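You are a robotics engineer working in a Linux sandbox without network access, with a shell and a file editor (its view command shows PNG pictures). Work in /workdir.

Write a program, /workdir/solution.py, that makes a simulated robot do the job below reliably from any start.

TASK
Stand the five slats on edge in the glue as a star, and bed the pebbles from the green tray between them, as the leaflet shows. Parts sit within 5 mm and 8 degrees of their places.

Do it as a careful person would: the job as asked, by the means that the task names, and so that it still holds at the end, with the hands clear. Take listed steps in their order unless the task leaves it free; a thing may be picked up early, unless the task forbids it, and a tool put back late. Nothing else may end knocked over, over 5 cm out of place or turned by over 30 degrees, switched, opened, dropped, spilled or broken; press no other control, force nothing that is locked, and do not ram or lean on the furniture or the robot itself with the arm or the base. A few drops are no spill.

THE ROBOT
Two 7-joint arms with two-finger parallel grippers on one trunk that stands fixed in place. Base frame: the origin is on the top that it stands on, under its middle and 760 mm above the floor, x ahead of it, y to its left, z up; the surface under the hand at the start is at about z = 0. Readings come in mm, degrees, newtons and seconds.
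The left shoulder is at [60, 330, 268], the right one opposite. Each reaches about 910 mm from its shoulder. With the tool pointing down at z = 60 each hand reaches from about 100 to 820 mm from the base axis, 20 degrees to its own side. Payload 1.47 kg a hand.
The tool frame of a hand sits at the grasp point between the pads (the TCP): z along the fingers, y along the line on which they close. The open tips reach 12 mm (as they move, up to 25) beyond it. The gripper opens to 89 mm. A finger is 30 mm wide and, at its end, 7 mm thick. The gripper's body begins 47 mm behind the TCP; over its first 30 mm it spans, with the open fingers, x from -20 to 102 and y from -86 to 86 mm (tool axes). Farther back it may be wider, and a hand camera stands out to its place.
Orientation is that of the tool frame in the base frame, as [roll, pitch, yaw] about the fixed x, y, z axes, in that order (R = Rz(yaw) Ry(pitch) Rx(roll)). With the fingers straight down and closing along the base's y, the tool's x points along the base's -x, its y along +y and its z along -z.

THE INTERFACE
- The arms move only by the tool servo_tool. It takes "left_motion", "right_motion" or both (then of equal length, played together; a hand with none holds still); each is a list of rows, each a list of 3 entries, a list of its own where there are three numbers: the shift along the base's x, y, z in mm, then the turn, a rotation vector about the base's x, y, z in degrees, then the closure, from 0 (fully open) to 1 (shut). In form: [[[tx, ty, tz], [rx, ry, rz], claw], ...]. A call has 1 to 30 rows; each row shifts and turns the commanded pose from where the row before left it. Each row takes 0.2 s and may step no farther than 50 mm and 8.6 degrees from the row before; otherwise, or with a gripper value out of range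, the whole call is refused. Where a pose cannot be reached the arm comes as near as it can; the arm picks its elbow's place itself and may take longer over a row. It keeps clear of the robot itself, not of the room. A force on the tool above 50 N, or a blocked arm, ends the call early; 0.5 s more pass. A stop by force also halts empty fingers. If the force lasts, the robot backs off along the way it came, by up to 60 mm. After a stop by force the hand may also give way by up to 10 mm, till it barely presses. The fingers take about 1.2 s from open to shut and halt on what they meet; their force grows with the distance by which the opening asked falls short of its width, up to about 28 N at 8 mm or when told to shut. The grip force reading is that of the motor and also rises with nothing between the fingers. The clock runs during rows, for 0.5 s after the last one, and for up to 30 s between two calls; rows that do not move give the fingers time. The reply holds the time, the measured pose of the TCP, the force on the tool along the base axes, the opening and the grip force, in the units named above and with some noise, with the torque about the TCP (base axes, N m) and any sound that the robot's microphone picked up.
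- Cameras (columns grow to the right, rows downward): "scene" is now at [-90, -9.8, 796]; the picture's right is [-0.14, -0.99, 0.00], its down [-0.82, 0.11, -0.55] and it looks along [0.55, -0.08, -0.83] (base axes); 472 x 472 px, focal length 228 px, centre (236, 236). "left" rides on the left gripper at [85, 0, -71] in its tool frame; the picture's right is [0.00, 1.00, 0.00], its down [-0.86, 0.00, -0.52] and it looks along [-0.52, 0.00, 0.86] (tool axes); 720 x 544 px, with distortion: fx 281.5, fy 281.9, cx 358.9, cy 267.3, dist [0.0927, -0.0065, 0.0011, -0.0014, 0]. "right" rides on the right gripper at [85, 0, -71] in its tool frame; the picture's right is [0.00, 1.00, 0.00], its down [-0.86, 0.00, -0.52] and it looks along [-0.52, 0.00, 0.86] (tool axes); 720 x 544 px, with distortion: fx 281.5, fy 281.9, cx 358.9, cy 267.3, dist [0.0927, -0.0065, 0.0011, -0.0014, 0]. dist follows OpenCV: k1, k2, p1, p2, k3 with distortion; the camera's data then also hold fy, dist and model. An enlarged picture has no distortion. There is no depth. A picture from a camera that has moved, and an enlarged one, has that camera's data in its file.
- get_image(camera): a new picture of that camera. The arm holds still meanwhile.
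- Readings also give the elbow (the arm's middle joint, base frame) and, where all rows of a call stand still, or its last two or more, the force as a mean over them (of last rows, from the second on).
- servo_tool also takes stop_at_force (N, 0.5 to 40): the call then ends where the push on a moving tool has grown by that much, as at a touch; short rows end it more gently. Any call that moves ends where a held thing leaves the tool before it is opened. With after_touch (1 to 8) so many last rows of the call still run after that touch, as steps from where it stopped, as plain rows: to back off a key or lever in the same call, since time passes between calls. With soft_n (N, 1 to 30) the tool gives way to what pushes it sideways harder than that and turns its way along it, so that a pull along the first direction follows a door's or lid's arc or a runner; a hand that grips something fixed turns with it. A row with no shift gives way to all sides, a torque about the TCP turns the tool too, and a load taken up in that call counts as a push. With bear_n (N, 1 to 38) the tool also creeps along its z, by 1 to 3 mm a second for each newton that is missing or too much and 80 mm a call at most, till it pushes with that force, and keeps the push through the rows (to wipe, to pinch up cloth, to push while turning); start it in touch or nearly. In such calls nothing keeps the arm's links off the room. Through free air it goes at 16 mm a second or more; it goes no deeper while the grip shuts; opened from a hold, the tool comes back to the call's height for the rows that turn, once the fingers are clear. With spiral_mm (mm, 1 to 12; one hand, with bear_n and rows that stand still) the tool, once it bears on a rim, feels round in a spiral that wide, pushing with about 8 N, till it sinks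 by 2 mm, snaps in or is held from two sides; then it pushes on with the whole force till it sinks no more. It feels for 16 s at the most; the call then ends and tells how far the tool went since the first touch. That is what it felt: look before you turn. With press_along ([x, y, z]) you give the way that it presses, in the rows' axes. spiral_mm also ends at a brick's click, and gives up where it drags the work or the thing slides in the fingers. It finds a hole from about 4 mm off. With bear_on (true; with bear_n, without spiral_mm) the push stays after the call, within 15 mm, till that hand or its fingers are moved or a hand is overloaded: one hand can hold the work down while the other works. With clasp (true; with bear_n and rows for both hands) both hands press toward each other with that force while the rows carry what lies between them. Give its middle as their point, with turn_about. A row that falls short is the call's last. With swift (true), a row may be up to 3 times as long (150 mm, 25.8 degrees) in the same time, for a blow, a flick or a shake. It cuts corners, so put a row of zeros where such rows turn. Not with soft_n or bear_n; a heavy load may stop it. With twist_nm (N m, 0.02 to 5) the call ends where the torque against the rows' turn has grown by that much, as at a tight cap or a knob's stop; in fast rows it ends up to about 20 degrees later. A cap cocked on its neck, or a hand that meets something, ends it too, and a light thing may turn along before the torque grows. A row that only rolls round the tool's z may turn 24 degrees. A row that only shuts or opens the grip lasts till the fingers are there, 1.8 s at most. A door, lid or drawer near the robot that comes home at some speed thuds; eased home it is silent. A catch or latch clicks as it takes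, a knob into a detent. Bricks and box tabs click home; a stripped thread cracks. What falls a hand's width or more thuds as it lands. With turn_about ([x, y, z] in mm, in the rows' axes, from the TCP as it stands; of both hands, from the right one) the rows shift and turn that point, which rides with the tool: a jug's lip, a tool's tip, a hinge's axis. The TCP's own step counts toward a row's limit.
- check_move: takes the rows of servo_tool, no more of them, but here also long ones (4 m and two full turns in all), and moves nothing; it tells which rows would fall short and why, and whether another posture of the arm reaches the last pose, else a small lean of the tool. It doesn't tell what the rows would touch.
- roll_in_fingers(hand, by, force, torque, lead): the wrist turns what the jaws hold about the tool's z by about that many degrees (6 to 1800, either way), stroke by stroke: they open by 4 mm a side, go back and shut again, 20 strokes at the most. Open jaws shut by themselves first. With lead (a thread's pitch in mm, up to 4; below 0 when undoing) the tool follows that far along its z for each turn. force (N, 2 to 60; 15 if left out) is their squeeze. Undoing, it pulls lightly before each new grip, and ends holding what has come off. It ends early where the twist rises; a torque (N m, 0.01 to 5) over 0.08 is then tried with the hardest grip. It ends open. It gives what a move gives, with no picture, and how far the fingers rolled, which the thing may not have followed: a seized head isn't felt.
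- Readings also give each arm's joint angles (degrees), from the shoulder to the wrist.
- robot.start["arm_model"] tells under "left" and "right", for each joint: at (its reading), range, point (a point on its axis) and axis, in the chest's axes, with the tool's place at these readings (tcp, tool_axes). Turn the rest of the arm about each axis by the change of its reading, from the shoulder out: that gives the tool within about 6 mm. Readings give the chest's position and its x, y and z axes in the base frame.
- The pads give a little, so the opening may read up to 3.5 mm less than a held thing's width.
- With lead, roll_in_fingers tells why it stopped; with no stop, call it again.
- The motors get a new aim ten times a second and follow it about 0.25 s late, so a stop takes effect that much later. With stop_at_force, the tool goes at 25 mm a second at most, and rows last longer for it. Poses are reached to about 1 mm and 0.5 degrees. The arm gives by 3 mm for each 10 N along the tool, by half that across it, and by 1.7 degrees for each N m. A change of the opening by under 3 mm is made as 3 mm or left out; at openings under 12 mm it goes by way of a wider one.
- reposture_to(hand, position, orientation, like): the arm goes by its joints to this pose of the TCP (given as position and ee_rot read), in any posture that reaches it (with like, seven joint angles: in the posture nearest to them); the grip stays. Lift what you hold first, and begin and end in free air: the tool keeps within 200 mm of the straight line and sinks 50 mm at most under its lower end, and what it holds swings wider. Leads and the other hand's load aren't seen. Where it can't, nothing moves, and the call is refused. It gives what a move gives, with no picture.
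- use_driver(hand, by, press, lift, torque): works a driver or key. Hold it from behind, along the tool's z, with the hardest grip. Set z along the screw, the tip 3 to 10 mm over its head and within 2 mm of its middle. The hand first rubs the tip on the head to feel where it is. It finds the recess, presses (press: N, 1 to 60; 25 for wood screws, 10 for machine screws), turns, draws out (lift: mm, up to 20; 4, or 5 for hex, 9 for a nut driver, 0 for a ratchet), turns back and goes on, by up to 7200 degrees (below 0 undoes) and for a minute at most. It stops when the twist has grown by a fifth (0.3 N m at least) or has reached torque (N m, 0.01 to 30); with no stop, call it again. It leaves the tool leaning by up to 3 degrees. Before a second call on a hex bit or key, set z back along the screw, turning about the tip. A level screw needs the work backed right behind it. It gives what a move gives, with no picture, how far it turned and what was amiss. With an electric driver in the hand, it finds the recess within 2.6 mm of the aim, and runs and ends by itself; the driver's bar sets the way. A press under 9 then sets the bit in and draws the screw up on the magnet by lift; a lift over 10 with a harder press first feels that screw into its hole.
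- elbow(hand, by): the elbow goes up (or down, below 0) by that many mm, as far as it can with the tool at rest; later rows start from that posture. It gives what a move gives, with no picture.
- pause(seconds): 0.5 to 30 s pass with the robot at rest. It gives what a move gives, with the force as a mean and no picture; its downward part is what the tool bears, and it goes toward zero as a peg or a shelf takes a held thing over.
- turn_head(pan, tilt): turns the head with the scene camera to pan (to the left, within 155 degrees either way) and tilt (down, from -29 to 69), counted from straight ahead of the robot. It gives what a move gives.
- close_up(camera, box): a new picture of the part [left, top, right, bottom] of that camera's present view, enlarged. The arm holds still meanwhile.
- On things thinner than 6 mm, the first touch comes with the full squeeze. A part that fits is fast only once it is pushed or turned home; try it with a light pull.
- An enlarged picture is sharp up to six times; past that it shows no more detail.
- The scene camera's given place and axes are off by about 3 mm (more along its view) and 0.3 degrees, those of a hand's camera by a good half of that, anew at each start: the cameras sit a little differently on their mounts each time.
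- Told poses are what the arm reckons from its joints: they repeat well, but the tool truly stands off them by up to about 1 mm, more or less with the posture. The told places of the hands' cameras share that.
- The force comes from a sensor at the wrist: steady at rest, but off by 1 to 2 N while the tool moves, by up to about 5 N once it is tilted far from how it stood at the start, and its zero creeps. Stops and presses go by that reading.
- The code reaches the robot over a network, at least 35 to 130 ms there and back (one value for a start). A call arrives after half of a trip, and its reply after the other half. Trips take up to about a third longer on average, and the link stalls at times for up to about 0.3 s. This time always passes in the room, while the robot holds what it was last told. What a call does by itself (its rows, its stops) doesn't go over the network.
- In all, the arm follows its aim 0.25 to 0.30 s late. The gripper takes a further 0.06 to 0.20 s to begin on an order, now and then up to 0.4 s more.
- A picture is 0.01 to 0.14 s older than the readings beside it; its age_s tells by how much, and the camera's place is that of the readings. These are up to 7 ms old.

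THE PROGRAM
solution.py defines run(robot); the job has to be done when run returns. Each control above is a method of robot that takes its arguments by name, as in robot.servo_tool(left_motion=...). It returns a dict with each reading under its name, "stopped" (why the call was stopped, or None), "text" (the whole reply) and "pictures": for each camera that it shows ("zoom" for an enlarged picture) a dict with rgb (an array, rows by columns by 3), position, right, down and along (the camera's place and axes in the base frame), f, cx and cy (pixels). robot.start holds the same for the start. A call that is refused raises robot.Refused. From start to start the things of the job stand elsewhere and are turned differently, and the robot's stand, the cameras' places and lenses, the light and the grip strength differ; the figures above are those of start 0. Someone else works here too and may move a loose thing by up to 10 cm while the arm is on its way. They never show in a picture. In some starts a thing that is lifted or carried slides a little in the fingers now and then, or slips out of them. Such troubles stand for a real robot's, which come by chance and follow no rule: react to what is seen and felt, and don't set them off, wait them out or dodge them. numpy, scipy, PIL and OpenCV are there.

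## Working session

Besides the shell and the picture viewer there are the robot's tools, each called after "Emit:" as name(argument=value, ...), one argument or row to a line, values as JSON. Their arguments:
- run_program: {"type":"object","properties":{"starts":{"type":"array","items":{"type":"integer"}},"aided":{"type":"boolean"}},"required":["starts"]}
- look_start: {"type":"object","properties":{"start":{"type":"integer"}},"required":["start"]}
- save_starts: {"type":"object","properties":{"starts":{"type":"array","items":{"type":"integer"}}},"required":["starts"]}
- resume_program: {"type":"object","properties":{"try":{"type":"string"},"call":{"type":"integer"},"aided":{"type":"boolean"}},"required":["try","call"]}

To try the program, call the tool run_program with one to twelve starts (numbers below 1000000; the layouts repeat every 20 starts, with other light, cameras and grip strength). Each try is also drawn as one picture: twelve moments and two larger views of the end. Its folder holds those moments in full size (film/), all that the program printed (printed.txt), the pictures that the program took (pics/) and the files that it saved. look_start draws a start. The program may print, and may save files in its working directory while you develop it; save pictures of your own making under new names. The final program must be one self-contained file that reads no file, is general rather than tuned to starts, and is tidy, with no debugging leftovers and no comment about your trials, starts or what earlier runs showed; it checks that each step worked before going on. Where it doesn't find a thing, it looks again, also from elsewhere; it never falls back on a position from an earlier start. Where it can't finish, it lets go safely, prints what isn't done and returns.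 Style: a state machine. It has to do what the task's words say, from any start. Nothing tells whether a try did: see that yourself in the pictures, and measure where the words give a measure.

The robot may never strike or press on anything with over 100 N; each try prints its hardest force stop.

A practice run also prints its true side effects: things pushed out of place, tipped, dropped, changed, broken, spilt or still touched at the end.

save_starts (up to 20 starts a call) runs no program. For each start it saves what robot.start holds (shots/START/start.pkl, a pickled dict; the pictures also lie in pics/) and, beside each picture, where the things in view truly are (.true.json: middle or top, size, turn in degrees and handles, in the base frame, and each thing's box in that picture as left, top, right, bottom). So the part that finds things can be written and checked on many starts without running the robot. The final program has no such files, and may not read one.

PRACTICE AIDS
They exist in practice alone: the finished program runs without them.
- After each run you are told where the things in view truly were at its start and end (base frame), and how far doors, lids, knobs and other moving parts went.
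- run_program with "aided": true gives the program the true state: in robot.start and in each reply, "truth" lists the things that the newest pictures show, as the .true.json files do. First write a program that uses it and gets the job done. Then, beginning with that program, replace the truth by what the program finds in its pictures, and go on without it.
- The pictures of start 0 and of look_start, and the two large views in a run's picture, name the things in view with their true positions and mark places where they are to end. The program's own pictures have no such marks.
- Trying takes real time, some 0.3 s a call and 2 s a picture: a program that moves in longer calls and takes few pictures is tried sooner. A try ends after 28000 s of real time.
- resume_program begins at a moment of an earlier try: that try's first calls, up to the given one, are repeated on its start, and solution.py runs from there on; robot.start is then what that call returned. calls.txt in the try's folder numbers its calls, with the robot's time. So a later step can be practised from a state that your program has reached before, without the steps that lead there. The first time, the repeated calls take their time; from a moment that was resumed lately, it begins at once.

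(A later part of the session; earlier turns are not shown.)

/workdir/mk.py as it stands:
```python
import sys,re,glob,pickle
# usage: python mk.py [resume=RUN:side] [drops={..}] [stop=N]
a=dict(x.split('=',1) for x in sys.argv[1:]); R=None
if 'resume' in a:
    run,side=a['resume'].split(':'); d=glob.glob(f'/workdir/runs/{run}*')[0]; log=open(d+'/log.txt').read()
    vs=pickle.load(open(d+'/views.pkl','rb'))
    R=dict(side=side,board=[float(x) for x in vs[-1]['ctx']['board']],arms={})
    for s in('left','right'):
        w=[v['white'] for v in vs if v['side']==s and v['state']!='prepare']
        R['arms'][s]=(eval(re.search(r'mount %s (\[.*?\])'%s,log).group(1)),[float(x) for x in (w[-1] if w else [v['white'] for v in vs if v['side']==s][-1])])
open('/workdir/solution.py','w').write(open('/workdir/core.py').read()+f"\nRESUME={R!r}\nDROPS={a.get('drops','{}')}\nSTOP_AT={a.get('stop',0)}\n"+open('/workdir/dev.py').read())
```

```bash
cd /workdir; ls; wc -l core.py dev.py mk.py; sed -n 1,420p core.py
```

```text
an1.py
an10.py
an11.py
an2.py
an3.py
an4.py
an5.py
an6.py
an7.py
an8.py
an9.py
core.py
dev.py
geo.py
lib0.py
mk.py
opt.py
pics
runs
shots
sm.sh
solution.py
start0
t1.py
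t2.py
t3.py
t4.py
t5.py
t6.py
t7.py
t8.py
t9.py
tl.py
tmp
vis.py
 1235 core.py
  126 dev.py
   11 mk.py
 1372 total
"""Pebble star: stands five slats on edge in the glue and beds fourteen pebbles between them.

The left hand sets the slats, the right hand the pebbles, in the leaflet's order. Lengths are in
mm and angles in degrees. A plane pose is (x, y, yaw); a hand's pose is (x, y, z, yaw, tilt, roll).
"""
from dataclasses import dataclass, replace
from enum import Enum, auto

import cv2
import numpy as np
from scipy import ndimage
from scipy.spatial.transform import Rotation

# ---------------------------------------------------------------- the things

GLUE_Z, RACK_Z, TRAY_Z, TABLE_Z = 8.3, 8.0, 4.0, 0.0
BOARD_EDGES = (95.0, 74.5, 96.7, 75.2)  # the glue's edges from the board's middle: +x, +y, -x, -y
SLAT_LENGTH, SLAT_THICKNESS, SLAT_HEIGHT = 110.0, 8.0, 21.3
TRAY_HALF, TRAY_WALL = np.array([89.0, 131.0]), 5.0

ANGLES, RADIUS_STEP = np.arange(0.0, 360.0, 2.0), 0.05
RADII = np.arange(4.0, 20.0, RADIUS_STEP)
TINT_WEIGHTS = np.float32([1, 2.5, 2.5])
PEBBLE_HEIGHT = {"red": 18.0, "tan": 17.0, "black": 16.0, "grey": 15.0}
PEBBLE_COLOUR = {"red": (0.45, 0.25, 0.21), "tan": (0.70, 0.66, 0.53),
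                 "black": (0.19, 0.19, 0.19), "grey": (0.41, 0.44, 0.46)}
PEBBLE_SHAPE = {  # the outline from above: harmonics of its radius
    "red": (12.96, 0, .95 + .48j, -.67j, .06 + .16j, .15 - .22j, .03 + .05j, .05 - .02j),
    "tan": (13.05, 0, 1.25 + .26j, -.42 + .04j, .03 - .06j, -.01 - .04j, .06 + .10j, -.02 + .03j),
    "black": (11.52, 0, 1.35 - .03j, -.36 + .37j, .20 + .09j, -.03 + .01j, -.01 - .04j, -.03 + .02j),
    "grey": (11.03, 0, .29 - .27j, .24 - .01j, .02 - .02j, -.08 - .01j, -.08 - .03j, -.03 + .05j)}

QUARTERS = ((1, 1), (-1, 1), (1, -1), (-1, -1))
LEAFLET = (  # its steps in order: the kind of part and its poses on the board
    ("slat", [(0.0, 0.0, 90.0)]),
    ("slat", [(50.1 * a, 37.6 * b, 38.0 * a * b) for a, b in QUARTERS]),
    ("red", [(42.6, 0.0, 0.0), (-42.6, 0.0, 0.0)]),
    ("tan", [(75.2 * a, 19.8 * b, -90 - 20.0 * a * b) for a, b in QUARTERS]),
    ("black", [(20.3 * a, 42.6 * b, -90 - 14.5 * a * b) for a, b in QUARTERS]),
    ("grey", [(45.5 * a, 60.8 * b, -90 - 54.5 * a * b) for a, b in QUARTERS]))
SLAT_EASE = np.array([1.8, 1.1])  # the diagonals keep this much farther from the middle
GOOD, ALLOWED = (3.6, 5.0), (4.7, 7.5)  # how far a part may be off its place, and turned

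# ---------------------------------------------------------------- the robot

DOWN = np.diag([-1.0, 1.0, -1.0])
MOUNT = np.array([85.0, 0.0, -70.7])  # a hand's camera in the tool frame
MOUNT_AXES = np.array([[0, 1, 0], [-0.8563, 0, -0.5165], [-0.5165, 0, 0.8563]])
TIPS_IN_CAMERA = np.array([0.0, 18.46, 109.3])
FULL_OPENING, TIP_REACH = 88.9, 25.3
PAD_HALF, PLATE_HALF, PLATE_THICKNESS, BAR_HALF, BAR_THICKNESS = 15.0, 15.5, 7.0, 9.0, 13.3
HAND_CORNERS = np.array([(x, y * s) for x, y in ((-102, 45), (20, 45), (9, 70), (-9, 70)) for s in (1, -1)], float)
BACK_LIMIT = 585.0  # the leaflet and the heater stand behind this x
CARRY_Z = 76.0
HANDOVER = (350.0, 0.0, 100.0)  # where the hands meet
RELEASE_GAP = 1.3
LOOK_YAW = 180.0


# ---------------------------------------------------------------- geometry

def heading(deg):
    a = np.radians(deg)
    return np.stack([np.cos(a), np.sin(a)], -1)


def turned(points, deg):
    p = np.asarray(points, float)
    c, s = np.cos(np.radians(deg)), np.sin(np.radians(deg))
    return np.stack([c * p[..., 0] - s * p[..., 1], s * p[..., 0] + c * p[..., 1]], -1)


def wrap(deg, period=360.0):
    return (deg + period / 2) % period - period / 2


def to_world(frame, points):
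    return frame[..., :2] + turned(points, frame[..., 2])


def to_frame(frame, points):
    return turned(np.asarray(points) - frame[:2], -frame[2])


def compose(frame, pose):
    return np.append(to_world(frame, pose[:2]), frame[2] + pose[2])


def relative(frame, pose):
    return np.append(to_frame(frame, pose[:2]), pose[2] - frame[2])


def apart(a, b):
    return float(np.hypot(a[0] - b[0], a[1] - b[1]))


def at_height(points, z):
    p = np.asarray(points, float)
    return np.concatenate([p, np.broadcast_to(z, p.shape[:-1])[..., None]], -1)


def grid(centre, half, step, yaw=0.0):
    a, b = (np.arange(-int(h / step), int(h / step) + 1) * step for h in half)
    return np.asarray(centre)[:2] + turned(np.stack(np.meshgrid(a, b, indexing="ij"), -1), yaw)


def box_distance(points, half):
    """Distance to a rectangle round the origin, below zero inside it."""
    d = np.abs(points) - half
    return np.linalg.norm(np.maximum(d, 0), axis=-1) + np.minimum(d.max(-1), 0)


def peak(values):
    """Where the values are highest along the last axis, between samples."""
    i = np.clip(np.argmax(values, -1), 1, values.shape[-1] - 2)[..., None]
    a, b, c = (np.take_along_axis(values, i + k, -1)[..., 0] for k in (-1, 0, 1))
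    return i[..., 0] + np.clip((a - c) / np.minimum(2 * (a - 2 * b + c), -1e-9), -1, 1)


def radii_of(harmonics, angles=ANGLES):
    return np.real(np.exp(1j * np.radians(angles)[..., None] * np.arange(len(harmonics))) @ np.array(harmonics))


OUTLINES = {kind: np.array([radii_of(shape, side * (ANGLES - ANGLES[:, None])) for side in (1, -1)])
            for kind, shape in PEBBLE_SHAPE.items()}  # by the side that is up, the turn and the angle


@dataclass(eq=False)
class Part:
    kind: str
    pose: np.ndarray
    floor: float  # the height of what it rests on
    upright: bool = True  # a slat on edge, a pebble with its top side up
    exact: bool = False  # its turn has been measured
    fit: float = 1.0  # how well its outline showed in the picture, from 0 to 1

    @property
    def half(self):
        return np.array([SLAT_LENGTH, SLAT_THICKNESS if self.upright else SLAT_HEIGHT]) / 2

    @property
    def height(self):
        return PEBBLE_HEIGHT.get(self.kind, SLAT_HEIGHT if self.upright else SLAT_THICKNESS)

    @property
    def radii(self):
        """A pebble's outline at ANGLES, in its own frame."""
        return OUTLINES[self.kind][0 if self.upright else 1, 0]

    def distance(self, points):
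        p = to_frame(self.pose, points)
        if self.kind == "slat":
            return box_distance(p, self.half)
        angle = np.degrees(np.arctan2(p[..., 1], p[..., 0]))
        return np.linalg.norm(p, axis=-1) - self.radii[np.rint(angle / 2).astype(int) % len(ANGLES)]

    def outline(self):
        if self.kind == "slat":
            return to_world(self.pose, np.linspace(np.array([-1, 1]) * self.half, self.half, 23)[:, None]
                            * [(1, 1), (1, -1)]).reshape(-1, 2)
        return to_world(self.pose, heading(ANGLES[::5]) * self.radii[::5, None])

    def gap(self, other):
        """The distance between two parts, below zero where they overlap."""
        return min(self.distance(other.outline()).min(), self.distance(other.pose[:2]))

    def error(self, pose):
        """How far it is from this pose, and how far turned."""
        return apart(self.pose, pose), abs(wrap(self.pose[2] - pose[2], 180 if self.kind == "slat" else 360))


@dataclass(eq=False)
class Place:
    step: int
    kind: str
    pose: np.ndarray  # on the board
    part: Part = None  # what lies there now
    tries: int = 0

    def done(self, board, limits):
        return (self.part is not None and self.part.exact and (self.part.upright or self.kind != "slat")
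                and np.all(np.array(self.part.error(compose(board, self.pose))) <= limits))


# ---------------------------------------------------------------- seeing

class View:
    """A picture, in units of the glue's white, and the camera that took it."""

    def __init__(self, picture, position, white):
        self.image = picture["rgb"].astype(np.float32) / np.float32(white)
        self.position = np.array(position, float)
        self.axes = np.array([picture[k] for k in ("right", "down", "along")], float)
        self.focal = np.array([picture["f"], picture.get("fy", picture["f"])], float)
        self.centre = np.array([picture["cx"], picture["cy"]], float)
        self.dist = picture.get("dist")

    def slopes(self, points):
        q = (np.asarray(points, float) - self.position) @ self.axes.T
        return q[..., :2] / np.maximum(q[..., 2:], 1.0)

    def pixels(self, points):
        x, y = np.moveaxis(self.slopes(points), -1, 0)
        if self.dist is not None:
            k1, k2, p1, p2, k3 = self.dist
            r = np.minimum(x * x + y * y, 4.0)
            g = 1 + k1 * r + k2 * r ** 2 + k3 * r ** 3
            x, y = (x * g + 2 * p1 * x * y + p2 * (r + 2 * x * x),
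                    y * g + p1 * (r + 2 * y * y) + 2 * p2 * x * y)
        return np.stack([x, y], -1) * self.focal + self.centre

    def at(self, pixels):
        uv = pixels.reshape(-1, pixels.shape[-2], 2).astype(np.float32)
        found = cv2.remap(self.image, uv, None, cv2.INTER_LINEAR, borderMode=cv2.BORDER_REPLICATE)
        return found.reshape(pixels.shape[:-1] + (3,))

    def colours(self, points):
        return self.at(self.pixels(points))

    def sees(self, points):
        """Which points lie in the picture, and not where the fingers may hide them."""
        uv, (x, y) = self.pixels(points), np.moveaxis(self.slopes(points), -1, 0)
        inside = ((uv >= 0) & (uv <= np.array(self.image.shape[1::-1]) - 1)).all(-1)
        return inside & (y < np.clip(0.6 * np.abs(x) - 0.25, 0.12, 0.7))


def tints(colours):
    """Brightness and two tints; a shadow changes the first and hardly the others."""
    r, g, b = np.moveaxis(np.asarray(colours, np.float32), -1, 0)
    level = (r + g + b) / 3 + 0.06
    return np.stack([np.log(level), (r - b) / level, (g - (r + b) / 2) / level], -1)


def brightness(colours):
    return np.log(colours.mean(-1) + 0.06)


def brown(colours):
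    """1 on the rack's brown, 0 on other colours."""
    r, g, b = np.moveaxis(colours, -1, 0)
    return np.clip(np.minimum(0.6 * (r - g), g - b) / ((r + g + b) / 3 + 0.04) / 0.12 - 0.17, 0, 1)


def paint(colours):
    """1 on the slats' paint, 0 on the rack and on light things."""
    return (1 - brown(colours)) * np.clip((0.45 - np.minimum(colours[..., 1], colours[..., 2] + 0.1)) / 0.15, 0, 1)


def glue_edge(inner, outer):
    """How much two neighbouring colours look like the glue's edge, from 0 to 1."""
    return np.tanh(np.maximum(brightness(inner) - brightness(outer), 0) / 0.15)


def slat_edge(inner, outer):
    """The same for a slat's edge: paint within, a lighter or brown ground without, or any sharp change."""
    darker = (np.sqrt(np.abs(outer.min(-1))) - np.sqrt(np.abs(inner.min(-1)))) / 0.25
    browner = np.minimum(paint(inner), brown(outer))
    change = np.linalg.norm((tints(inner) - tints(outer)) * TINT_WEIGHTS, axis=-1) / 0.5
    return 0.6 * np.tanh(np.maximum(darker, 1.5 * browner).clip(0)) + 0.4 * np.tanh(change)


def likeness(colours, kind):
    """1 where the colour is that of such a pebble, 0 where it is far from it."""
    spread = (0.45, 0.3, 0.14) if kind == "red" else (0.45, 0.12, 0.09)
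    return np.exp(-(((tints(colours) - tints(PEBBLE_COLOUR[kind])) / spread) ** 2).sum(-1) ** 2)


def fingertips(view):
    """The middle between the open fingertips, in the camera's axes."""
    offsets = np.linspace(-0.07, 0.07, 281)

    def edge(x, y, way):
        points = np.stack([x, y], -1)[:, None] + offsets[:, None] * np.array(way)
        shade = view.at(points * view.focal + view.centre).mean((0, 2))
        return np.interp(peak(ndimage.gaussian_filter1d(shade, 3, order=1)), np.arange(len(offsets)), offsets)

    tips = []
    for side in (-1, 1):
        x, y = side * 0.425, 0.168
        down = np.linspace(0.025, 0.08, 24)
        for _ in range(3):
            x -= side * edge(x - side * 0.3 * down, y + down, (-side, 0))
            y -= edge(x + side * np.linspace(0.028, 0.05, 12), np.full(12, y), (0, -1))
        tips.append((x, y))
    tips = np.array(tips)
    return np.append(tips.mean(0), 1.0) * 92.0 / (tips[1, 0] - tips[0, 0])


def box_edges(reaches, top, bottom, camera, counts):
    """Rows (x, y, normal x, normal y, inner z, outer z) round a box as this camera sees it."""
    rows = []
    for k, reach in enumerate(reaches):
        normal, along = heading(90.0 * k), heading(90.0 * k + 90)
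        spread = np.linspace(-1, 1, counts[k % 2]) * (0.9 * reaches[(k + 1) % 4] - 1)
        outer = bottom if camera @ normal > reach else top
        rows += [(*(reach * normal + t * along), *normal, top, outer) for t in spread]
    return np.array(rows)


def board_edges():
    return box_edges(BOARD_EDGES, GLUE_Z, GLUE_Z, np.zeros(2), (30, 36))


def slat_edges(slat, view):
    return box_edges(np.tile(slat.half, 2), slat.floor + slat.height, slat.floor,
                     to_frame(slat.pose, view.position[:2]), (7, 20))


def edge_fits(view, edges, measure, pose, offsets, width):
    """How well each edge point would fit, were it moved out by these offsets."""
    return measure(*(view.colours(at_height(to_world(
        pose, edges[:, None, :2] + (offsets + side * width)[:, None] * edges[:, None, 2:4]), z[:, None]))
        for side, z in ((-1, edges[:, 4]), (1, edges[:, 5]))))


def fit_edges(view, edges, measure, pose, reach, turn):
    """The pose near this one at which the edges fit best, and how well each point does."""
    cube = np.stack(np.meshgrid(*[np.linspace(-1, 1, 15)] * 3, indexing="ij"), -1).reshape(-1, 3)
    levers = np.vstack([edges[:, 2:4].T, np.radians(edges[:, 0] * edges[:, 3] - edges[:, 1] * edges[:, 2])])
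    for span in (reach, reach, 0.8):
        moves = cube * (span, span, turn * span / reach)
        steps = np.rint(moves @ levers / 0.1).astype(int)
        offsets = np.arange(steps.min(), steps.max() + 1) * 0.1
        table = edge_fits(view, edges, measure, pose, offsets, max(0.5, span / 6))
        fits = table[np.arange(len(edges)), steps - steps.min()].mean(-1)
        pose = compose(pose, moves[fits >= fits.max() - 0.003].mean(0))
    return pose, edge_fits(view, edges, measure, pose, np.zeros(1), 1.0)[:, 0]


def side_fits(edges, fits):
    return np.array([fits[edges[:, 2:4] @ heading(90.0 * k) > 0.5].mean() for k in range(4)])


def fit_board(view, pose, reach=6.0):
    """The board's pose near this one, or None."""
    edges = board_edges()
    pose, fits = fit_edges(view, edges, glue_edge, pose, reach, reach / 2)
    sides = side_fits(edges, fits)
    return pose if min(sides) > 0.12 and np.mean(sides) > 0.35 else None


def find_board(view, centre, half):
    """The likeliest pose of the board: four edges that are lighter within than without."""
    best, step = (-1.0, None), 2.0
    reach = np.hypot(*half) + 125
    for yaw in np.arange(-60.0, 61.0, 2.5):
        points = grid(centre, (reach, reach), step, yaw)
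        shade = brightness(view.colours(at_height(points, GLUE_Z)))
        sides = []
        for axis, (across, along) in enumerate(((95, 75), (75, 95))):
            rise = np.tanh(ndimage.gaussian_filter1d(shade, 0.8, axis, order=1) / 0.03)
            rise = ndimage.uniform_filter1d(rise, int(2 * along / step) - 4, 1 - axis)
            sides += [np.roll(side * rise, side * round(across / step), axis) for side in (1, -1)]
        fit = (np.min(sides, 0) + np.mean(sides, 0)) * (box_distance(points - centre, half) < 0)
        if fit.max() > best[0]:
            best = fit.max(), np.append(points.reshape(-1, 2)[fit.argmax()], yaw)
    return best[1]


def register(view, board, slats):
    """The board's pose as this close view has it, by its edges and its slats, or None."""
    edges = [board_edges()]
    for slat in slats:
        own, pose = slat_edges(slat, view), relative(board, slat.pose)
        edges.append(np.column_stack([to_world(pose, own[:, :2]), -turned(own[:, 2:4], pose[2]), own[:, 5], own[:, 4]]))
    edges = np.vstack(edges)
    edges = edges[view.sees(at_height(to_world(board, edges[:, :2]), edges[:, 4]))]
    if len(edges) < 20:
        return board
    pose, fits = fit_edges(view, edges, glue_edge, board, 3.0, 0.6)
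    return pose if fits.mean() > 0.25 and apart(pose, board) < 4 else None


def distinct(parts):
    """The parts without those that overlap one that fits better."""
    kept = []
    for part in sorted(parts, key=lambda part: -part.fit):
        if all(part.gap(other) > -3 or part.kind == other.kind == "slat" and part.error(other.pose)[1] > 25
               for other in kept):
            kept.append(part)
    return kept


def fit_slat(view, slat, reach):
    """The slat, moved to where its edges fit best."""
    edges = slat_edges(slat, view)
    pose, fits = fit_edges(view, edges, slat_edge, slat.pose, reach, reach * 0.7)
    sides = side_fits(edges, fits)
    return replace(slat, pose=pose, exact=True, fit=min(sides.mean(), sides.min() + 0.3))


def find_slats(view, centre, half, floor_at, expected=(), least=0.6):
    """The slats in this region, on edge or flat."""
    slats = [seen for slat in expected if (seen := fit_slat(view, slat, 4.0)).fit > 0.5]
    points = grid(centre, np.add(half, 60), 2.0)
    lifted = at_height(points, GLUE_Z + SLAT_HEIGHT - 4)
    painted = (paint(view.colours(lifted)) * view.sees(lifted)).astype(np.float32)
    for slat in slats:
        painted[slat.distance(points) < 3] = 0
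    cell = grid((0, 0), (60, 60), 2.0)
    yaws = np.arange(0.0, 180.0, 3.0)
    fits = []
    for yaw in yaws:
        u, v = np.abs(np.moveaxis(turned(cell, -yaw), -1, 0))
        middle, flanks = ((u < 52) & (np.abs(v - shift) < 3.5) for shift in (0, 17))
        fits.append(cv2.filter2D(painted, -1, middle / middle.sum() - flanks / flanks.sum()))
    fits = np.array(fits) * (box_distance(points - centre[:2], half) < 0)
    best, turn = fits.max(0), yaws[fits.argmax(0)]
    for _ in range(12):
        i = np.unravel_index(best.argmax(), best.shape)
        if best[i] < 0.3:
            break
        pose = np.append(points[i], turn[i])
        floor = floor_at(view, pose)
        slat = max((fit_slat(view, Part("slat", compose(pose, (along, 0, 0)), floor, upright), 8.0)
                    for along in (-14, 0, 14) for upright in (True, False)), key=lambda slat: slat.fit)
        if slat.fit > least:
            slats.append(slat)
            best[slat.distance(points) < 5] = 0
        best[Part("slat", pose, floor).distance(points) < 5] = 0
```

```bash
cd /workdir; sed -n 420,860p core.py
```

```text
        best[Part("slat", pose, floor).distance(points) < 5] = 0
    return distinct(slats)


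def find_tray(view, centre, half):
    """The pose of the green tray, or None."""
    points = grid(centre, half, 1.5)
    shades = tints(ndimage.gaussian_filter(view.colours(at_height(points, 12.0)), (1, 1, 0)))
    labels, count = ndimage.label(ndimage.binary_opening(shades[..., 2] > 0.13, iterations=2))
    if not count:
        return None
    patch = points[labels == 1 + np.argmax(np.bincount(labels.ravel())[1:])]
    middle, size, yaw = cv2.minAreaRect(patch.astype(np.float32))
    if size[0] > size[1]:
        size, yaw = size[::-1], yaw + 90
    return np.append(middle, wrap(yaw, 180)) if np.abs(np.array(size) - 2 * TRAY_HALF).max() < 14 else None


def rim_strength(view, centre, z, blur):
    """How sharply the colour changes outward from a centre, at ANGLES and RADII, and the colours."""
    colours = view.colours(at_height(centre + heading(ANGLES)[:, None] * RADII[:, None], z))
    sigma = max(blur, 0.9 * np.linalg.norm(view.position - (*centre, z)) / view.focal[0]) / RADIUS_STEP
    change = ndimage.gaussian_filter(tints(colours) * TINT_WEIGHTS, (1.5, sigma, 0), (0, 1, 0),
                                     mode=("wrap", "nearest", "nearest"))
    return np.linalg.norm(change, axis=-1) * sigma, colours


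def fit_pebble(view, kind, centre, floor):
    """The pebble whose outline fits best near this point. Its turn is true only from straight above."""
    centre, z = np.array(centre[:2], float), floor + PEBBLE_HEIGHT[kind] / 2
    rays, each = heading(ANGLES), np.arange(len(ANGLES))
    swell = (PEBBLE_HEIGHT[kind] / 2 * rays @ (centre - view.position[:2]) / (view.position[2] - z)) ** 2
    outlines = np.sqrt(OUTLINES[kind] ** 2 + swell)
    for reach, stride, blur in ((4.0, 6, 0.5), (1.2, 3, 0.25), (0.3, 2, 0.12)):
        strength, colours = rim_strength(view, centre, z, blur)
        gain = np.tanh(strength / 0.1)
        shifts = grid((0, 0), (reach, reach), reach / 6).reshape(-1, 2)
        radii = outlines[:, ::stride, None, ::3] + shifts @ rays[::3].T
        fits = gain[each[::3], np.rint((radii - RADII[0]) / RADIUS_STEP).astype(int).clip(0, len(RADII) - 1)].mean(-1)
        side, turn, shift = np.unravel_index(fits.argmax(), fits.shape)
        centre = centre + shifts[shift]
    strength, colours = rim_strength(view, centre, z, 0.1)
    outline = outlines[side, turn * stride]
    found = RADII[0] + RADIUS_STEP * peak(np.where(np.abs(RADII - outline[:, None]) < 0.35, strength, 0))
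    gain = np.tanh(strength[each, np.rint((found - RADII[0]) / RADIUS_STEP).astype(int)] / 0.1)
    slope = (np.roll(outline, 1) - np.roll(outline, -1)) / (2 * ANGLES[1])
    basis, weights = np.column_stack([rays, slope, np.ones(len(rays))]), gain
    for _ in range(6):
        terms = np.linalg.lstsq(basis * weights[:, None], (found - outline) * weights, rcond=None)[0]
        misses = found - outline - basis @ terms
        weights = gain / np.hypot(1, misses / 0.06)
    like = likeness(np.median(colours[:, RADII < outline.min() - 1].reshape(-1, 3), 0), kind)
    pose = np.append(centre + terms[:2], wrap(ANGLES[turn * stride] + terms[2]))
    pebble = Part(kind, pose, floor, side == 0, np.median(np.abs(misses)) < 0.055, np.percentile(gain, 20) * (like > 0.02))
    pebble.info = (round(float(gain.mean()), 2), round(float(np.percentile(gain, 20)), 2), round(float(np.median(np.abs(misses))), 3), round(float(terms[3]), 2), round(float(like), 2), [round(float(f), 2) for f in fits.max((1, 2))])
    return pebble


def find_pebbles(view, centre, half, floor_at, expected=(), slats=(), least=0.62):
    """The pebbles in this region."""
    pebbles = [seen for pebble in expected
               if (seen := fit_pebble(view, pebble.kind, pebble.pose, pebble.floor)).fit > 0.5]
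    points = grid(centre, np.add(half, 18), 1.0)
    lifted = at_height(points, 14.0)
    colours = ndimage.gaussian_filter(view.colours(lifted), (1, 1, 0))
    free = np.min([part.distance(points) for part in [*slats, *pebbles]] + [np.full(points.shape[:2], 99.0)], 0)
    usable = view.sees(lifted) & (box_distance(points - centre[:2], half) < 0) & (free > 5)
    radius = np.linalg.norm(grid((0, 0), (18, 18), 1.0), axis=-1)
    for kind, (size, *_) in PEBBLE_SHAPE.items():
        disc, ring = radius < size - 2, np.abs(radius - size - 4) < 1.5
        like = likeness(colours, kind)
        fits = usable * (cv2.filter2D(like, -1, disc / disc.sum()) - cv2.filter2D(like * (free > 4), -1, ring / ring.sum()))
        for _ in range(8):
            point = points.reshape(-1, 2)[fits.argmax()]
            if fits.max() < 0.35:
                break
            pebble = fit_pebble(view, kind, point, floor_at(view, point))
            if pebble.fit > least:
                pebbles.append(pebble)
            fits[np.linalg.norm(points - point, axis=-1) < 14] = 0
    return [replace(pebble, exact=False) for pebble in distinct(pebbles)]


# ---------------------------------------------------------------- planning

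@dataclass
class Grasp:
    pose: np.ndarray  # the tool's plane pose in the part's frame
    width: float
    lift: float  # the fingertips above the part's underside
    gap: float  # each finger's room as it comes down, open
    cost: float


@dataclass
class Move:
    cost: float
    grasp: Grasp
    goal: np.ndarray
    floor: float
    place: Place = None  # None where the part is only set aside


class Surroundings:
    """What the fingers have to keep clear of."""

    def __init__(self, parts, board, tray, mishaps):
        self.parts, self.board, self.tray, self.mishaps = parts, board, tray, mishaps
        self.maps = {}

    def distances(self, points, z):
        """The distance from points at this height to the nearest thing."""
        room = np.full(points.shape[:-1], 50.0)
        middle = points.reshape(-1, 2).mean(0)
        reach = np.linalg.norm(points - middle, axis=-1).max()
        for part in self.parts:
            if part.floor + part.height > z - 1 and part.distance(middle) < reach:
                room = np.minimum(room, part.distance(points))
        if z < GLUE_Z + 0.5:
            room = np.minimum(room, box_distance(to_frame(self.board, points), BOARD_EDGES[2:]))
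        if self.tray is not None and z < 13.5:
            wall = box_distance(to_frame(self.tray, points), TRAY_HALF - 12) - 12 + TRAY_WALL / 2
            room = np.minimum(room, np.abs(wall) - TRAY_WALL / 2)
        return room

    def room(self, points, z):
        """The same for many points close together, read from a map."""
        centre = np.round(points.reshape(-1, 2)[::7].mean(0) / 20) * 20
        if (*centre, z) not in self.maps:
            self.maps[(*centre, z)] = self.distances(grid(centre, (80, 80), 0.8), z)
        cells = np.moveaxis((points - centre + 80) / 0.8, -1, 0)
        return ndimage.map_coordinates(self.maps[(*centre, z)], cells, order=1, mode="nearest")

    def finger_room(self, tools, openings, z):
        """The fingers' least distance from anything, for each tool pose, with the tips at z."""
        room = []
        for half, inner, outer, rise in ((PLATE_HALF, 0.0, PLATE_THICKNESS, 0.0),
                                         (BAR_HALF, PLATE_THICKNESS, BAR_THICKNESS, 7.5)):
            x = np.r_[np.linspace(-half, half, 9), -half, half, -half, half]
            y = np.r_[[outer] * 9, [inner] * 2, [(inner + outer) / 2] * 2] + np.asarray(openings)[..., None] / 2
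            y = np.concatenate([y, -y], -1)
            points = np.stack([np.broadcast_to(np.tile(x, 2), y.shape), y], -1)
            room.append(self.room(to_world(tools[..., None, :], points), z + rise).min(-1))
        return np.minimum(*room)

    def hand_fits(self, tools):
        """Whether the hand keeps off the tall things at the back and beside the tray's right edge."""
        corners = to_world(tools[..., None, :], HAND_CORNERS)
        fits = corners[..., 0].max(-1) < BACK_LIMIT
        if self.tray is not None:
            beyond = -TRAY_HALF[1] - to_frame(self.tray, corners)[..., 1]
            fits &= (beyond < np.where(np.abs(HAND_CORNERS[:, 1]) > 60, 0, 35)).all(-1)
        return fits

    def distrust(self, tools):
        """A cost for tool poses like those at which something went wrong."""
        return sum(2.0 * (np.linalg.norm(tools[:, :2] - tool[:2], axis=-1) < 6) * (np.abs(wrap(tools[:, 2] - tool[2], 180)) < 12)
                   for tool in self.mishaps)


def pebble_grasps(pebble):
    """Ways to pinch a pebble; with the pads' edges, where there is no room beside it."""
    if not pebble.exact:
        width = 2 * pebble.radii.max()
        return [Grasp(np.append(offset * heading(angle), angle + flip), width, 4.5, gap, offset / 6 + extra)
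                for angle in np.arange(0.0, 360.0, 10.0) for offset in (0, 6, 11) for flip in (0, 180)
                for gap, extra in ((4.0, 0.0), (0.5, 2.0))]
    outline = heading(ANGLES) * pebble.radii[:, None]
    tangent = np.roll(outline, -2, 0) - np.roll(outline, 2, 0)
    grasps = []
    for angle in np.arange(0.0, 360.0, 5.0):
        along, across = turned(outline, -angle).T
        slopes = turned(tangent, -angle)
        for offset in (0, 4, 7, 10, 12, 14, 15, 16, 17):
            covered = along > offset - PAD_HALF
            ends = np.where(covered, across, -99).argmax(), np.where(covered, across, 99).argmin()
            width = across[ends[0]] - across[ends[1]]
            skew = abs(np.degrees(np.arctan2(along[ends[0]] - along[ends[1]], width)))
            slope = max(np.degrees(np.arctan2(abs(slopes[k, 1]), abs(slopes[k, 0]))) for k in ends)
            margin = min(along[k] for k in ends) - (offset - PAD_HALF)
            if slope > 16 or skew > 16:
                continue
            cost = (skew / 9) ** 2 + (slope / 9) ** 2 + (max(0.0, 6 - margin) / 5) ** 2 + offset / 40
            point = turned((offset, (across[ends[0]] + across[ends[1]]) / 2), angle)
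            grasps += [Grasp(np.append(point, angle + flip), width, 4.5, gap, cost + extra + flip / 1200)
                       for flip in (0, 180) for gap, extra in ((4.0, 0.0), (1.8, 1.5))]
    return grasps


def slat_grasps(slat):
    """Ways to hold a slat on edge by its faces, or a flat one by its edges with room for a second hand."""
    if slat.upright:
        holds = [(offset, flip, lift, abs(offset) / 12 + shallow) for offset in np.arange(-40.0, 41.0, 8.0)
                 for flip in (0, 180) for lift, shallow in ((10.0, 0.0), (15.0, 2.0))]
    else:
        holds = [(offset * side, 90 + 90 * side, 2.0, abs(offset - 32) / 8)
                 for offset in (24.0, 32.0, 40.0, 48.0) for side in (1, -1)]
    return [Grasp(np.array([offset, 0.0, flip]), 2 * slat.half[1], lift, gap, cost + narrow)
            for offset, flip, lift, cost in holds for gap, narrow in ((6.0, 0.0), (3.0, 1.0))]


def tools_over(pose, grasps):
    poses = np.array([grasp.pose for grasp in grasps])
    return np.column_stack([to_world(pose, poses[:, :2]), pose[2] + poses[:, 2]])


def rate_grasps(arm, grasps, pose, floor, around, openings, wanted, least):
    """What it costs to have the fingers down at a part in this pose, for each grasp."""
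    tools, lifts = tools_over(pose, grasps), np.array([grasp.lift for grasp in grasps])
    room = np.zeros(len(grasps))
    for lift in set(lifts):
        room[lifts == lift] = around.finger_room(tools[lifts == lift], openings[lifts == lift], floor + lift)
    costs = arm.strain(tools) + around.distrust(tools) + np.maximum(wanted - room, 0) ** 2 * 1.4 / wanted
    return np.where(around.hand_fits(tools) & (room > least), costs, np.inf)


def usable_grasps(arm, part, around):
    """The grasps with which the fingers get at the part where it lies, with what that costs."""
    grasps = slat_grasps(part) if part.kind == "slat" else pebble_grasps(part)
    openings = np.array([grasp.width + 2 * grasp.gap for grasp in grasps])
    costs = rate_grasps(arm, grasps, part.pose, part.floor, around, openings, 2.5, -0.3)
    return [replace(grasp, cost=grasp.cost + cost) for grasp, cost in zip(grasps, costs) if cost < np.inf]


def best_move(arm, grasps, goals, floor, around):
    """The cheapest way to set a part down at one of the goals (x, y, yaw, cost), or None."""
    moves = []
    openings = np.array([grasp.width + 2 * RELEASE_GAP for grasp in grasps])
    for goal in np.array(goals) if grasps else ():
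        costs = rate_grasps(arm, grasps, goal[:3], floor, around, openings, 1.5, -1.0)
        costs += goal[3] + np.array([grasp.cost for grasp in grasps])
        moves.append(Move(costs.min(), grasps[costs.argmin()], goal[:3], floor))
    return cheapest(moves)


def cheapest(moves):
    return min((move for move in moves if move and move.cost < np.inf), key=lambda move: move.cost, default=None)


# ---------------------------------------------------------------- moving

class Trouble(Exception):
    """A step did not go as meant."""


def orientation(yaw, tilt=0.0, roll=0.0):
    return Rotation.from_euler("ZYX", [yaw, tilt, roll], degrees=True).as_matrix() @ DOWN


class Arm:
    """One arm. Its pose is the measured one, with the yaw counted on through the wrist's range."""

    def __init__(self, robot, side):
        self.robot, self.side = robot, side
        self.sign = 1 if side == "left" else -1
        self.take_reading(robot.start)
        self.asked = self.opening
        self.lens = robot.start["pictures"][side]
        self.camera_bias = self.lens["position"] - (self.pose[:3] + self.rotation @ MOUNT)
        self.mount_error = None
        self.white = np.percentile(self.lens["rgb"].reshape(-1, 3), 90, axis=0)

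    @property
    def opening(self):
        return self.reading[self.side + "_opening"]

    def bearing(self, points):
        return np.degrees(np.arctan2(points[..., 1] - 330.0 * self.sign, points[..., 0] - 60.0))

    def strain(self, tools):
        """A cost for tool poses that bring the wrist near the end of its range."""
        return np.maximum(1 - np.abs(wrap(tools[..., 2] - self.bearing(tools))) / 25, 0) * 0.6

    def take_reading(self, reading):
        self.reading = reading
        self.rotation = Rotation.from_euler("xyz", reading[self.side + "_ee_rot"], degrees=True).as_matrix()
        yaw, tilt, roll = Rotation.from_matrix(self.rotation @ DOWN).as_euler("ZYX", degrees=True)
        position = np.array(reading[self.side + "_position"], float)
        wound = self.bearing(position) + 180 + self.sign * reading[self.side + "_joint angles"][6]
        self.pose = np.append(position, (wound + wrap(yaw - wound), tilt, roll))

    def play(self, steps, opening=None, **limits):
        self.asked = self.asked if opening is None else opening
        claw = float(np.clip(1 - self.asked / FULL_OPENING, 0, 1))
        rows = [[list(map(float, shift)), list(map(float, turn)), claw] for shift, turn in steps]
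        self.take_reading(self.robot.servo_tool(**{self.side + "_motion": rows}, **limits))

    def follow(self, poses, opening=None, **limits):
        """Plays one row for each pose. Tells whether the arm went all the way untouched."""
        for first in range(0, len(poses), 30):
            steps, position, rotation = [], self.pose[:3], self.rotation
            for pose in poses[first:first + 30]:
                turn = orientation(*pose[3:]) @ rotation.T
                steps.append((pose[:3] - position, Rotation.from_matrix(turn).as_rotvec(degrees=True)))
                position, rotation = pose[:3], turn @ rotation
            self.play(steps, opening, **limits)
            askew = np.degrees(Rotation.from_matrix(self.rotation @ rotation.T).magnitude())
            if self.reading["stopped"] or np.linalg.norm(self.pose[:3] - position) > 4 or askew > 2.5:
                return False
        return True

    def line(self, start, end, step):
        count = max(1, int(np.ceil(max(np.linalg.norm(end[:3] - start[:3]) / step,
                                       np.linalg.norm(end[3:] - start[3:]) / 8.0))))
        return list(start + (end - start) * np.arange(1, count + 1)[:, None] / count)

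    def travel(self, x, y, z, yaw, tilt=0.0, roll=0.0, opening=None, step=35.0):
        """Goes over to a pose at the greater of both heights, keeping off the back."""
        for _ in range(3):
            bearing = self.bearing(np.array([x, y]))
            wound = self.pose[3] + wrap(yaw - self.pose[3]) - bearing
            end = np.array([x, y, z, bearing + (wound if -12 < wound < 372 else wound % 360), tilt, roll])
            start, over = self.pose.copy(), end.copy()
            start[2] = over[2] = max(self.pose[2], z, CARRY_Z)
            level = self.line(start, over, step)
            for pose in level[:-1]:
                pose[0] = min(pose[0], BACK_LIMIT - turned(HAND_CORNERS, pose[3])[:, 0].max())
            poses, last = [], self.pose
            for pose in [start, *level, end]:
                if np.abs(pose - last).max() > 0.01:
                    poses += self.line(last, pose, step + 10)
                last = pose
            if self.follow(poses + [end], opening):
                return
            if self.reading["stopped"]:
                break
        raise Trouble(f"the {self.side} arm did not get there: {self.reading['stopped']}")

    def rise(self, z, step=8.0):
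        if z > self.pose[2] and not self.follow(self.line(self.pose, np.r_[self.pose[:2], z, self.pose[3:]], step)):
            raise Trouble(f"the {self.side} arm was stopped as it rose: {self.reading['stopped']}")

    def sink(self, tool, z, step, force):
        """Goes straight down to z at this plane pose. Tells whether it touched something on the way."""
        end = np.array([*tool[:2], z, self.pose[3] + wrap(tool[2] - self.pose[3]), 0.0, 0.0])
        start = np.r_[end[:2], self.pose[2], end[3:]]
        return not self.follow(self.line(self.pose, start, step) + self.line(start, end, step), stop_at_force=force)

    def reach(self, distance, step, **limits):
        """Goes along the fingers, or back. Tells whether it went all the way untouched."""
        end = self.pose + np.r_[self.rotation[:, 2] * distance, 0, 0, 0]
        return self.follow(self.line(self.pose, end, step) + [end], **limits)

    def grip(self, opening, **limits):
        for _ in range(2):
            self.play([np.zeros((2, 3))], opening, **limits)

    def holds(self):
        return self.asked == 0 and self.opening > 3.5

    def keep_elbow_up(self):
        elbow = np.array(self.reading[self.side + "_elbow"][:2]) - (60.0, 330.0 * self.sign)
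        if abs(turned(elbow, -self.bearing(self.pose))[1]) > 70 and self.pose[2] > CARRY_Z - 15:
            self.take_reading(self.robot.elbow(hand=self.side, by=300))

    def view(self, picture):
        view = View(picture, picture["position"], self.white)
        view.position -= self.camera_bias + (0 if self.mount_error is None else self.mount_error @ view.axes)
        return view

    def look(self, centre=None, half=None, z=GLUE_Z, yaw=0.0):
        """A picture from where the hand is: the whole of it, or enlarged on a patch."""
        if centre is None:
            return self.view(self.robot.get_image(camera=self.side)["pictures"][self.side])
        aim = View(self.lens, self.pose[:3] + self.rotation @ MOUNT, 1.0)
        aim.axes = MOUNT_AXES @ self.rotation.T
        pixels = aim.pixels(at_height(grid(centre, half, min(half) / 4, yaw), z)).reshape(-1, 2)
        size = aim.image.shape[1::-1]
        box = np.r_[np.clip(pixels.min(0), 0, size), np.clip(pixels.max(0) + 1, 0, size)]
        return self.view(self.robot.close_up(camera=self.side, box=[int(v) for v in box])["pictures"]["zoom"])

    def hold_camera(self, point, z, tilt=20.0, yaw=LOOK_YAW):
        """Brings the camera straight over a point, with empty fingers open and out of the way."""
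        self.keep_elbow_up()
        position = np.append(point[:2], z) - orientation(yaw, tilt) @ MOUNT
        self.travel(*position, yaw, tilt, opening=None if self.holds() else FULL_OPENING)

    def calibrate(self, board):
        """Finds how the camera sits on the hand, from the fingertips seen against the glue."""
        errors = []
        for shift in (50.0, 35.0, 20.0):
            self.travel(board[0] + shift, board[1], CARRY_Z, LOOK_YAW, opening=FULL_OPENING)
            zoom = self.robot.close_up(camera=self.side, box=[180, 220, 540, 400])["pictures"]["zoom"]
            errors.append(fingertips(self.view(zoom)) - TIPS_IN_CAMERA)
        error = np.median(errors, 0)
        if np.linalg.norm(error) > 12:
            raise Trouble(f"the {self.side} camera does not show the fingertips where they belong")
        self.mount_error = error

    def park(self):
        spot = np.array([330.0, 450.0 * self.sign, 270.0])
        if np.linalg.norm(self.pose[:3] - spot) > 10:
            self.travel(*spot, LOOK_YAW, opening=FULL_OPENING)


# ---------------------------------------------------------------- the job

class State(Enum):
    PREPARE = auto()
    REVIEW = auto()
    FIND = auto()
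    PLAN = auto()
    PICK = auto()
    STAND_UP = auto()
    CARRY = auto()
    SET_DOWN = auto()
    RECOVER = auto()
    FINISH = auto()
    END = auto()


class Job:
    def __init__(self, robot):
        self.robot = robot
        self.arms = {side: Arm(robot, side) for side in ("left", "right")}
        self.arm = None  # the arm at work
        self.places = [Place(step, kind, np.array(pose)) for step, (kind, poses) in enumerate(LEAFLET) for pose in poses]
        self.board = self.tray = None
        self.on_board, self.off_board = [], []  # the parts in the latest looks
        self.strays = []  # those on the board that are not in a place
        self.open_places = []  # of the step in hand
        self.leads = []  # (kind, point): where a part was lost or set aside
        self.mishaps = []  # tool poses at which the fingers met something or took no hold
        self.part = self.move = self.held_width = None
        self.doubted = None  # where a part last failed to show between the fingers
        self.prepared = self.inspected = False
        self.troubles = 0

    def run(self):
        state = State.PREPARE
        while state is not State.END:
            try:
                state = getattr(self, state.name.lower())()
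            except (Trouble, self.robot.Refused) as trouble:
                print(f"{state.name}: {trouble}")
                self.troubles += 1
                state = (State.END if state is State.FINISH else
                         State.FINISH if self.troubles > 10 else State.RECOVER)

    # ---- looking
```

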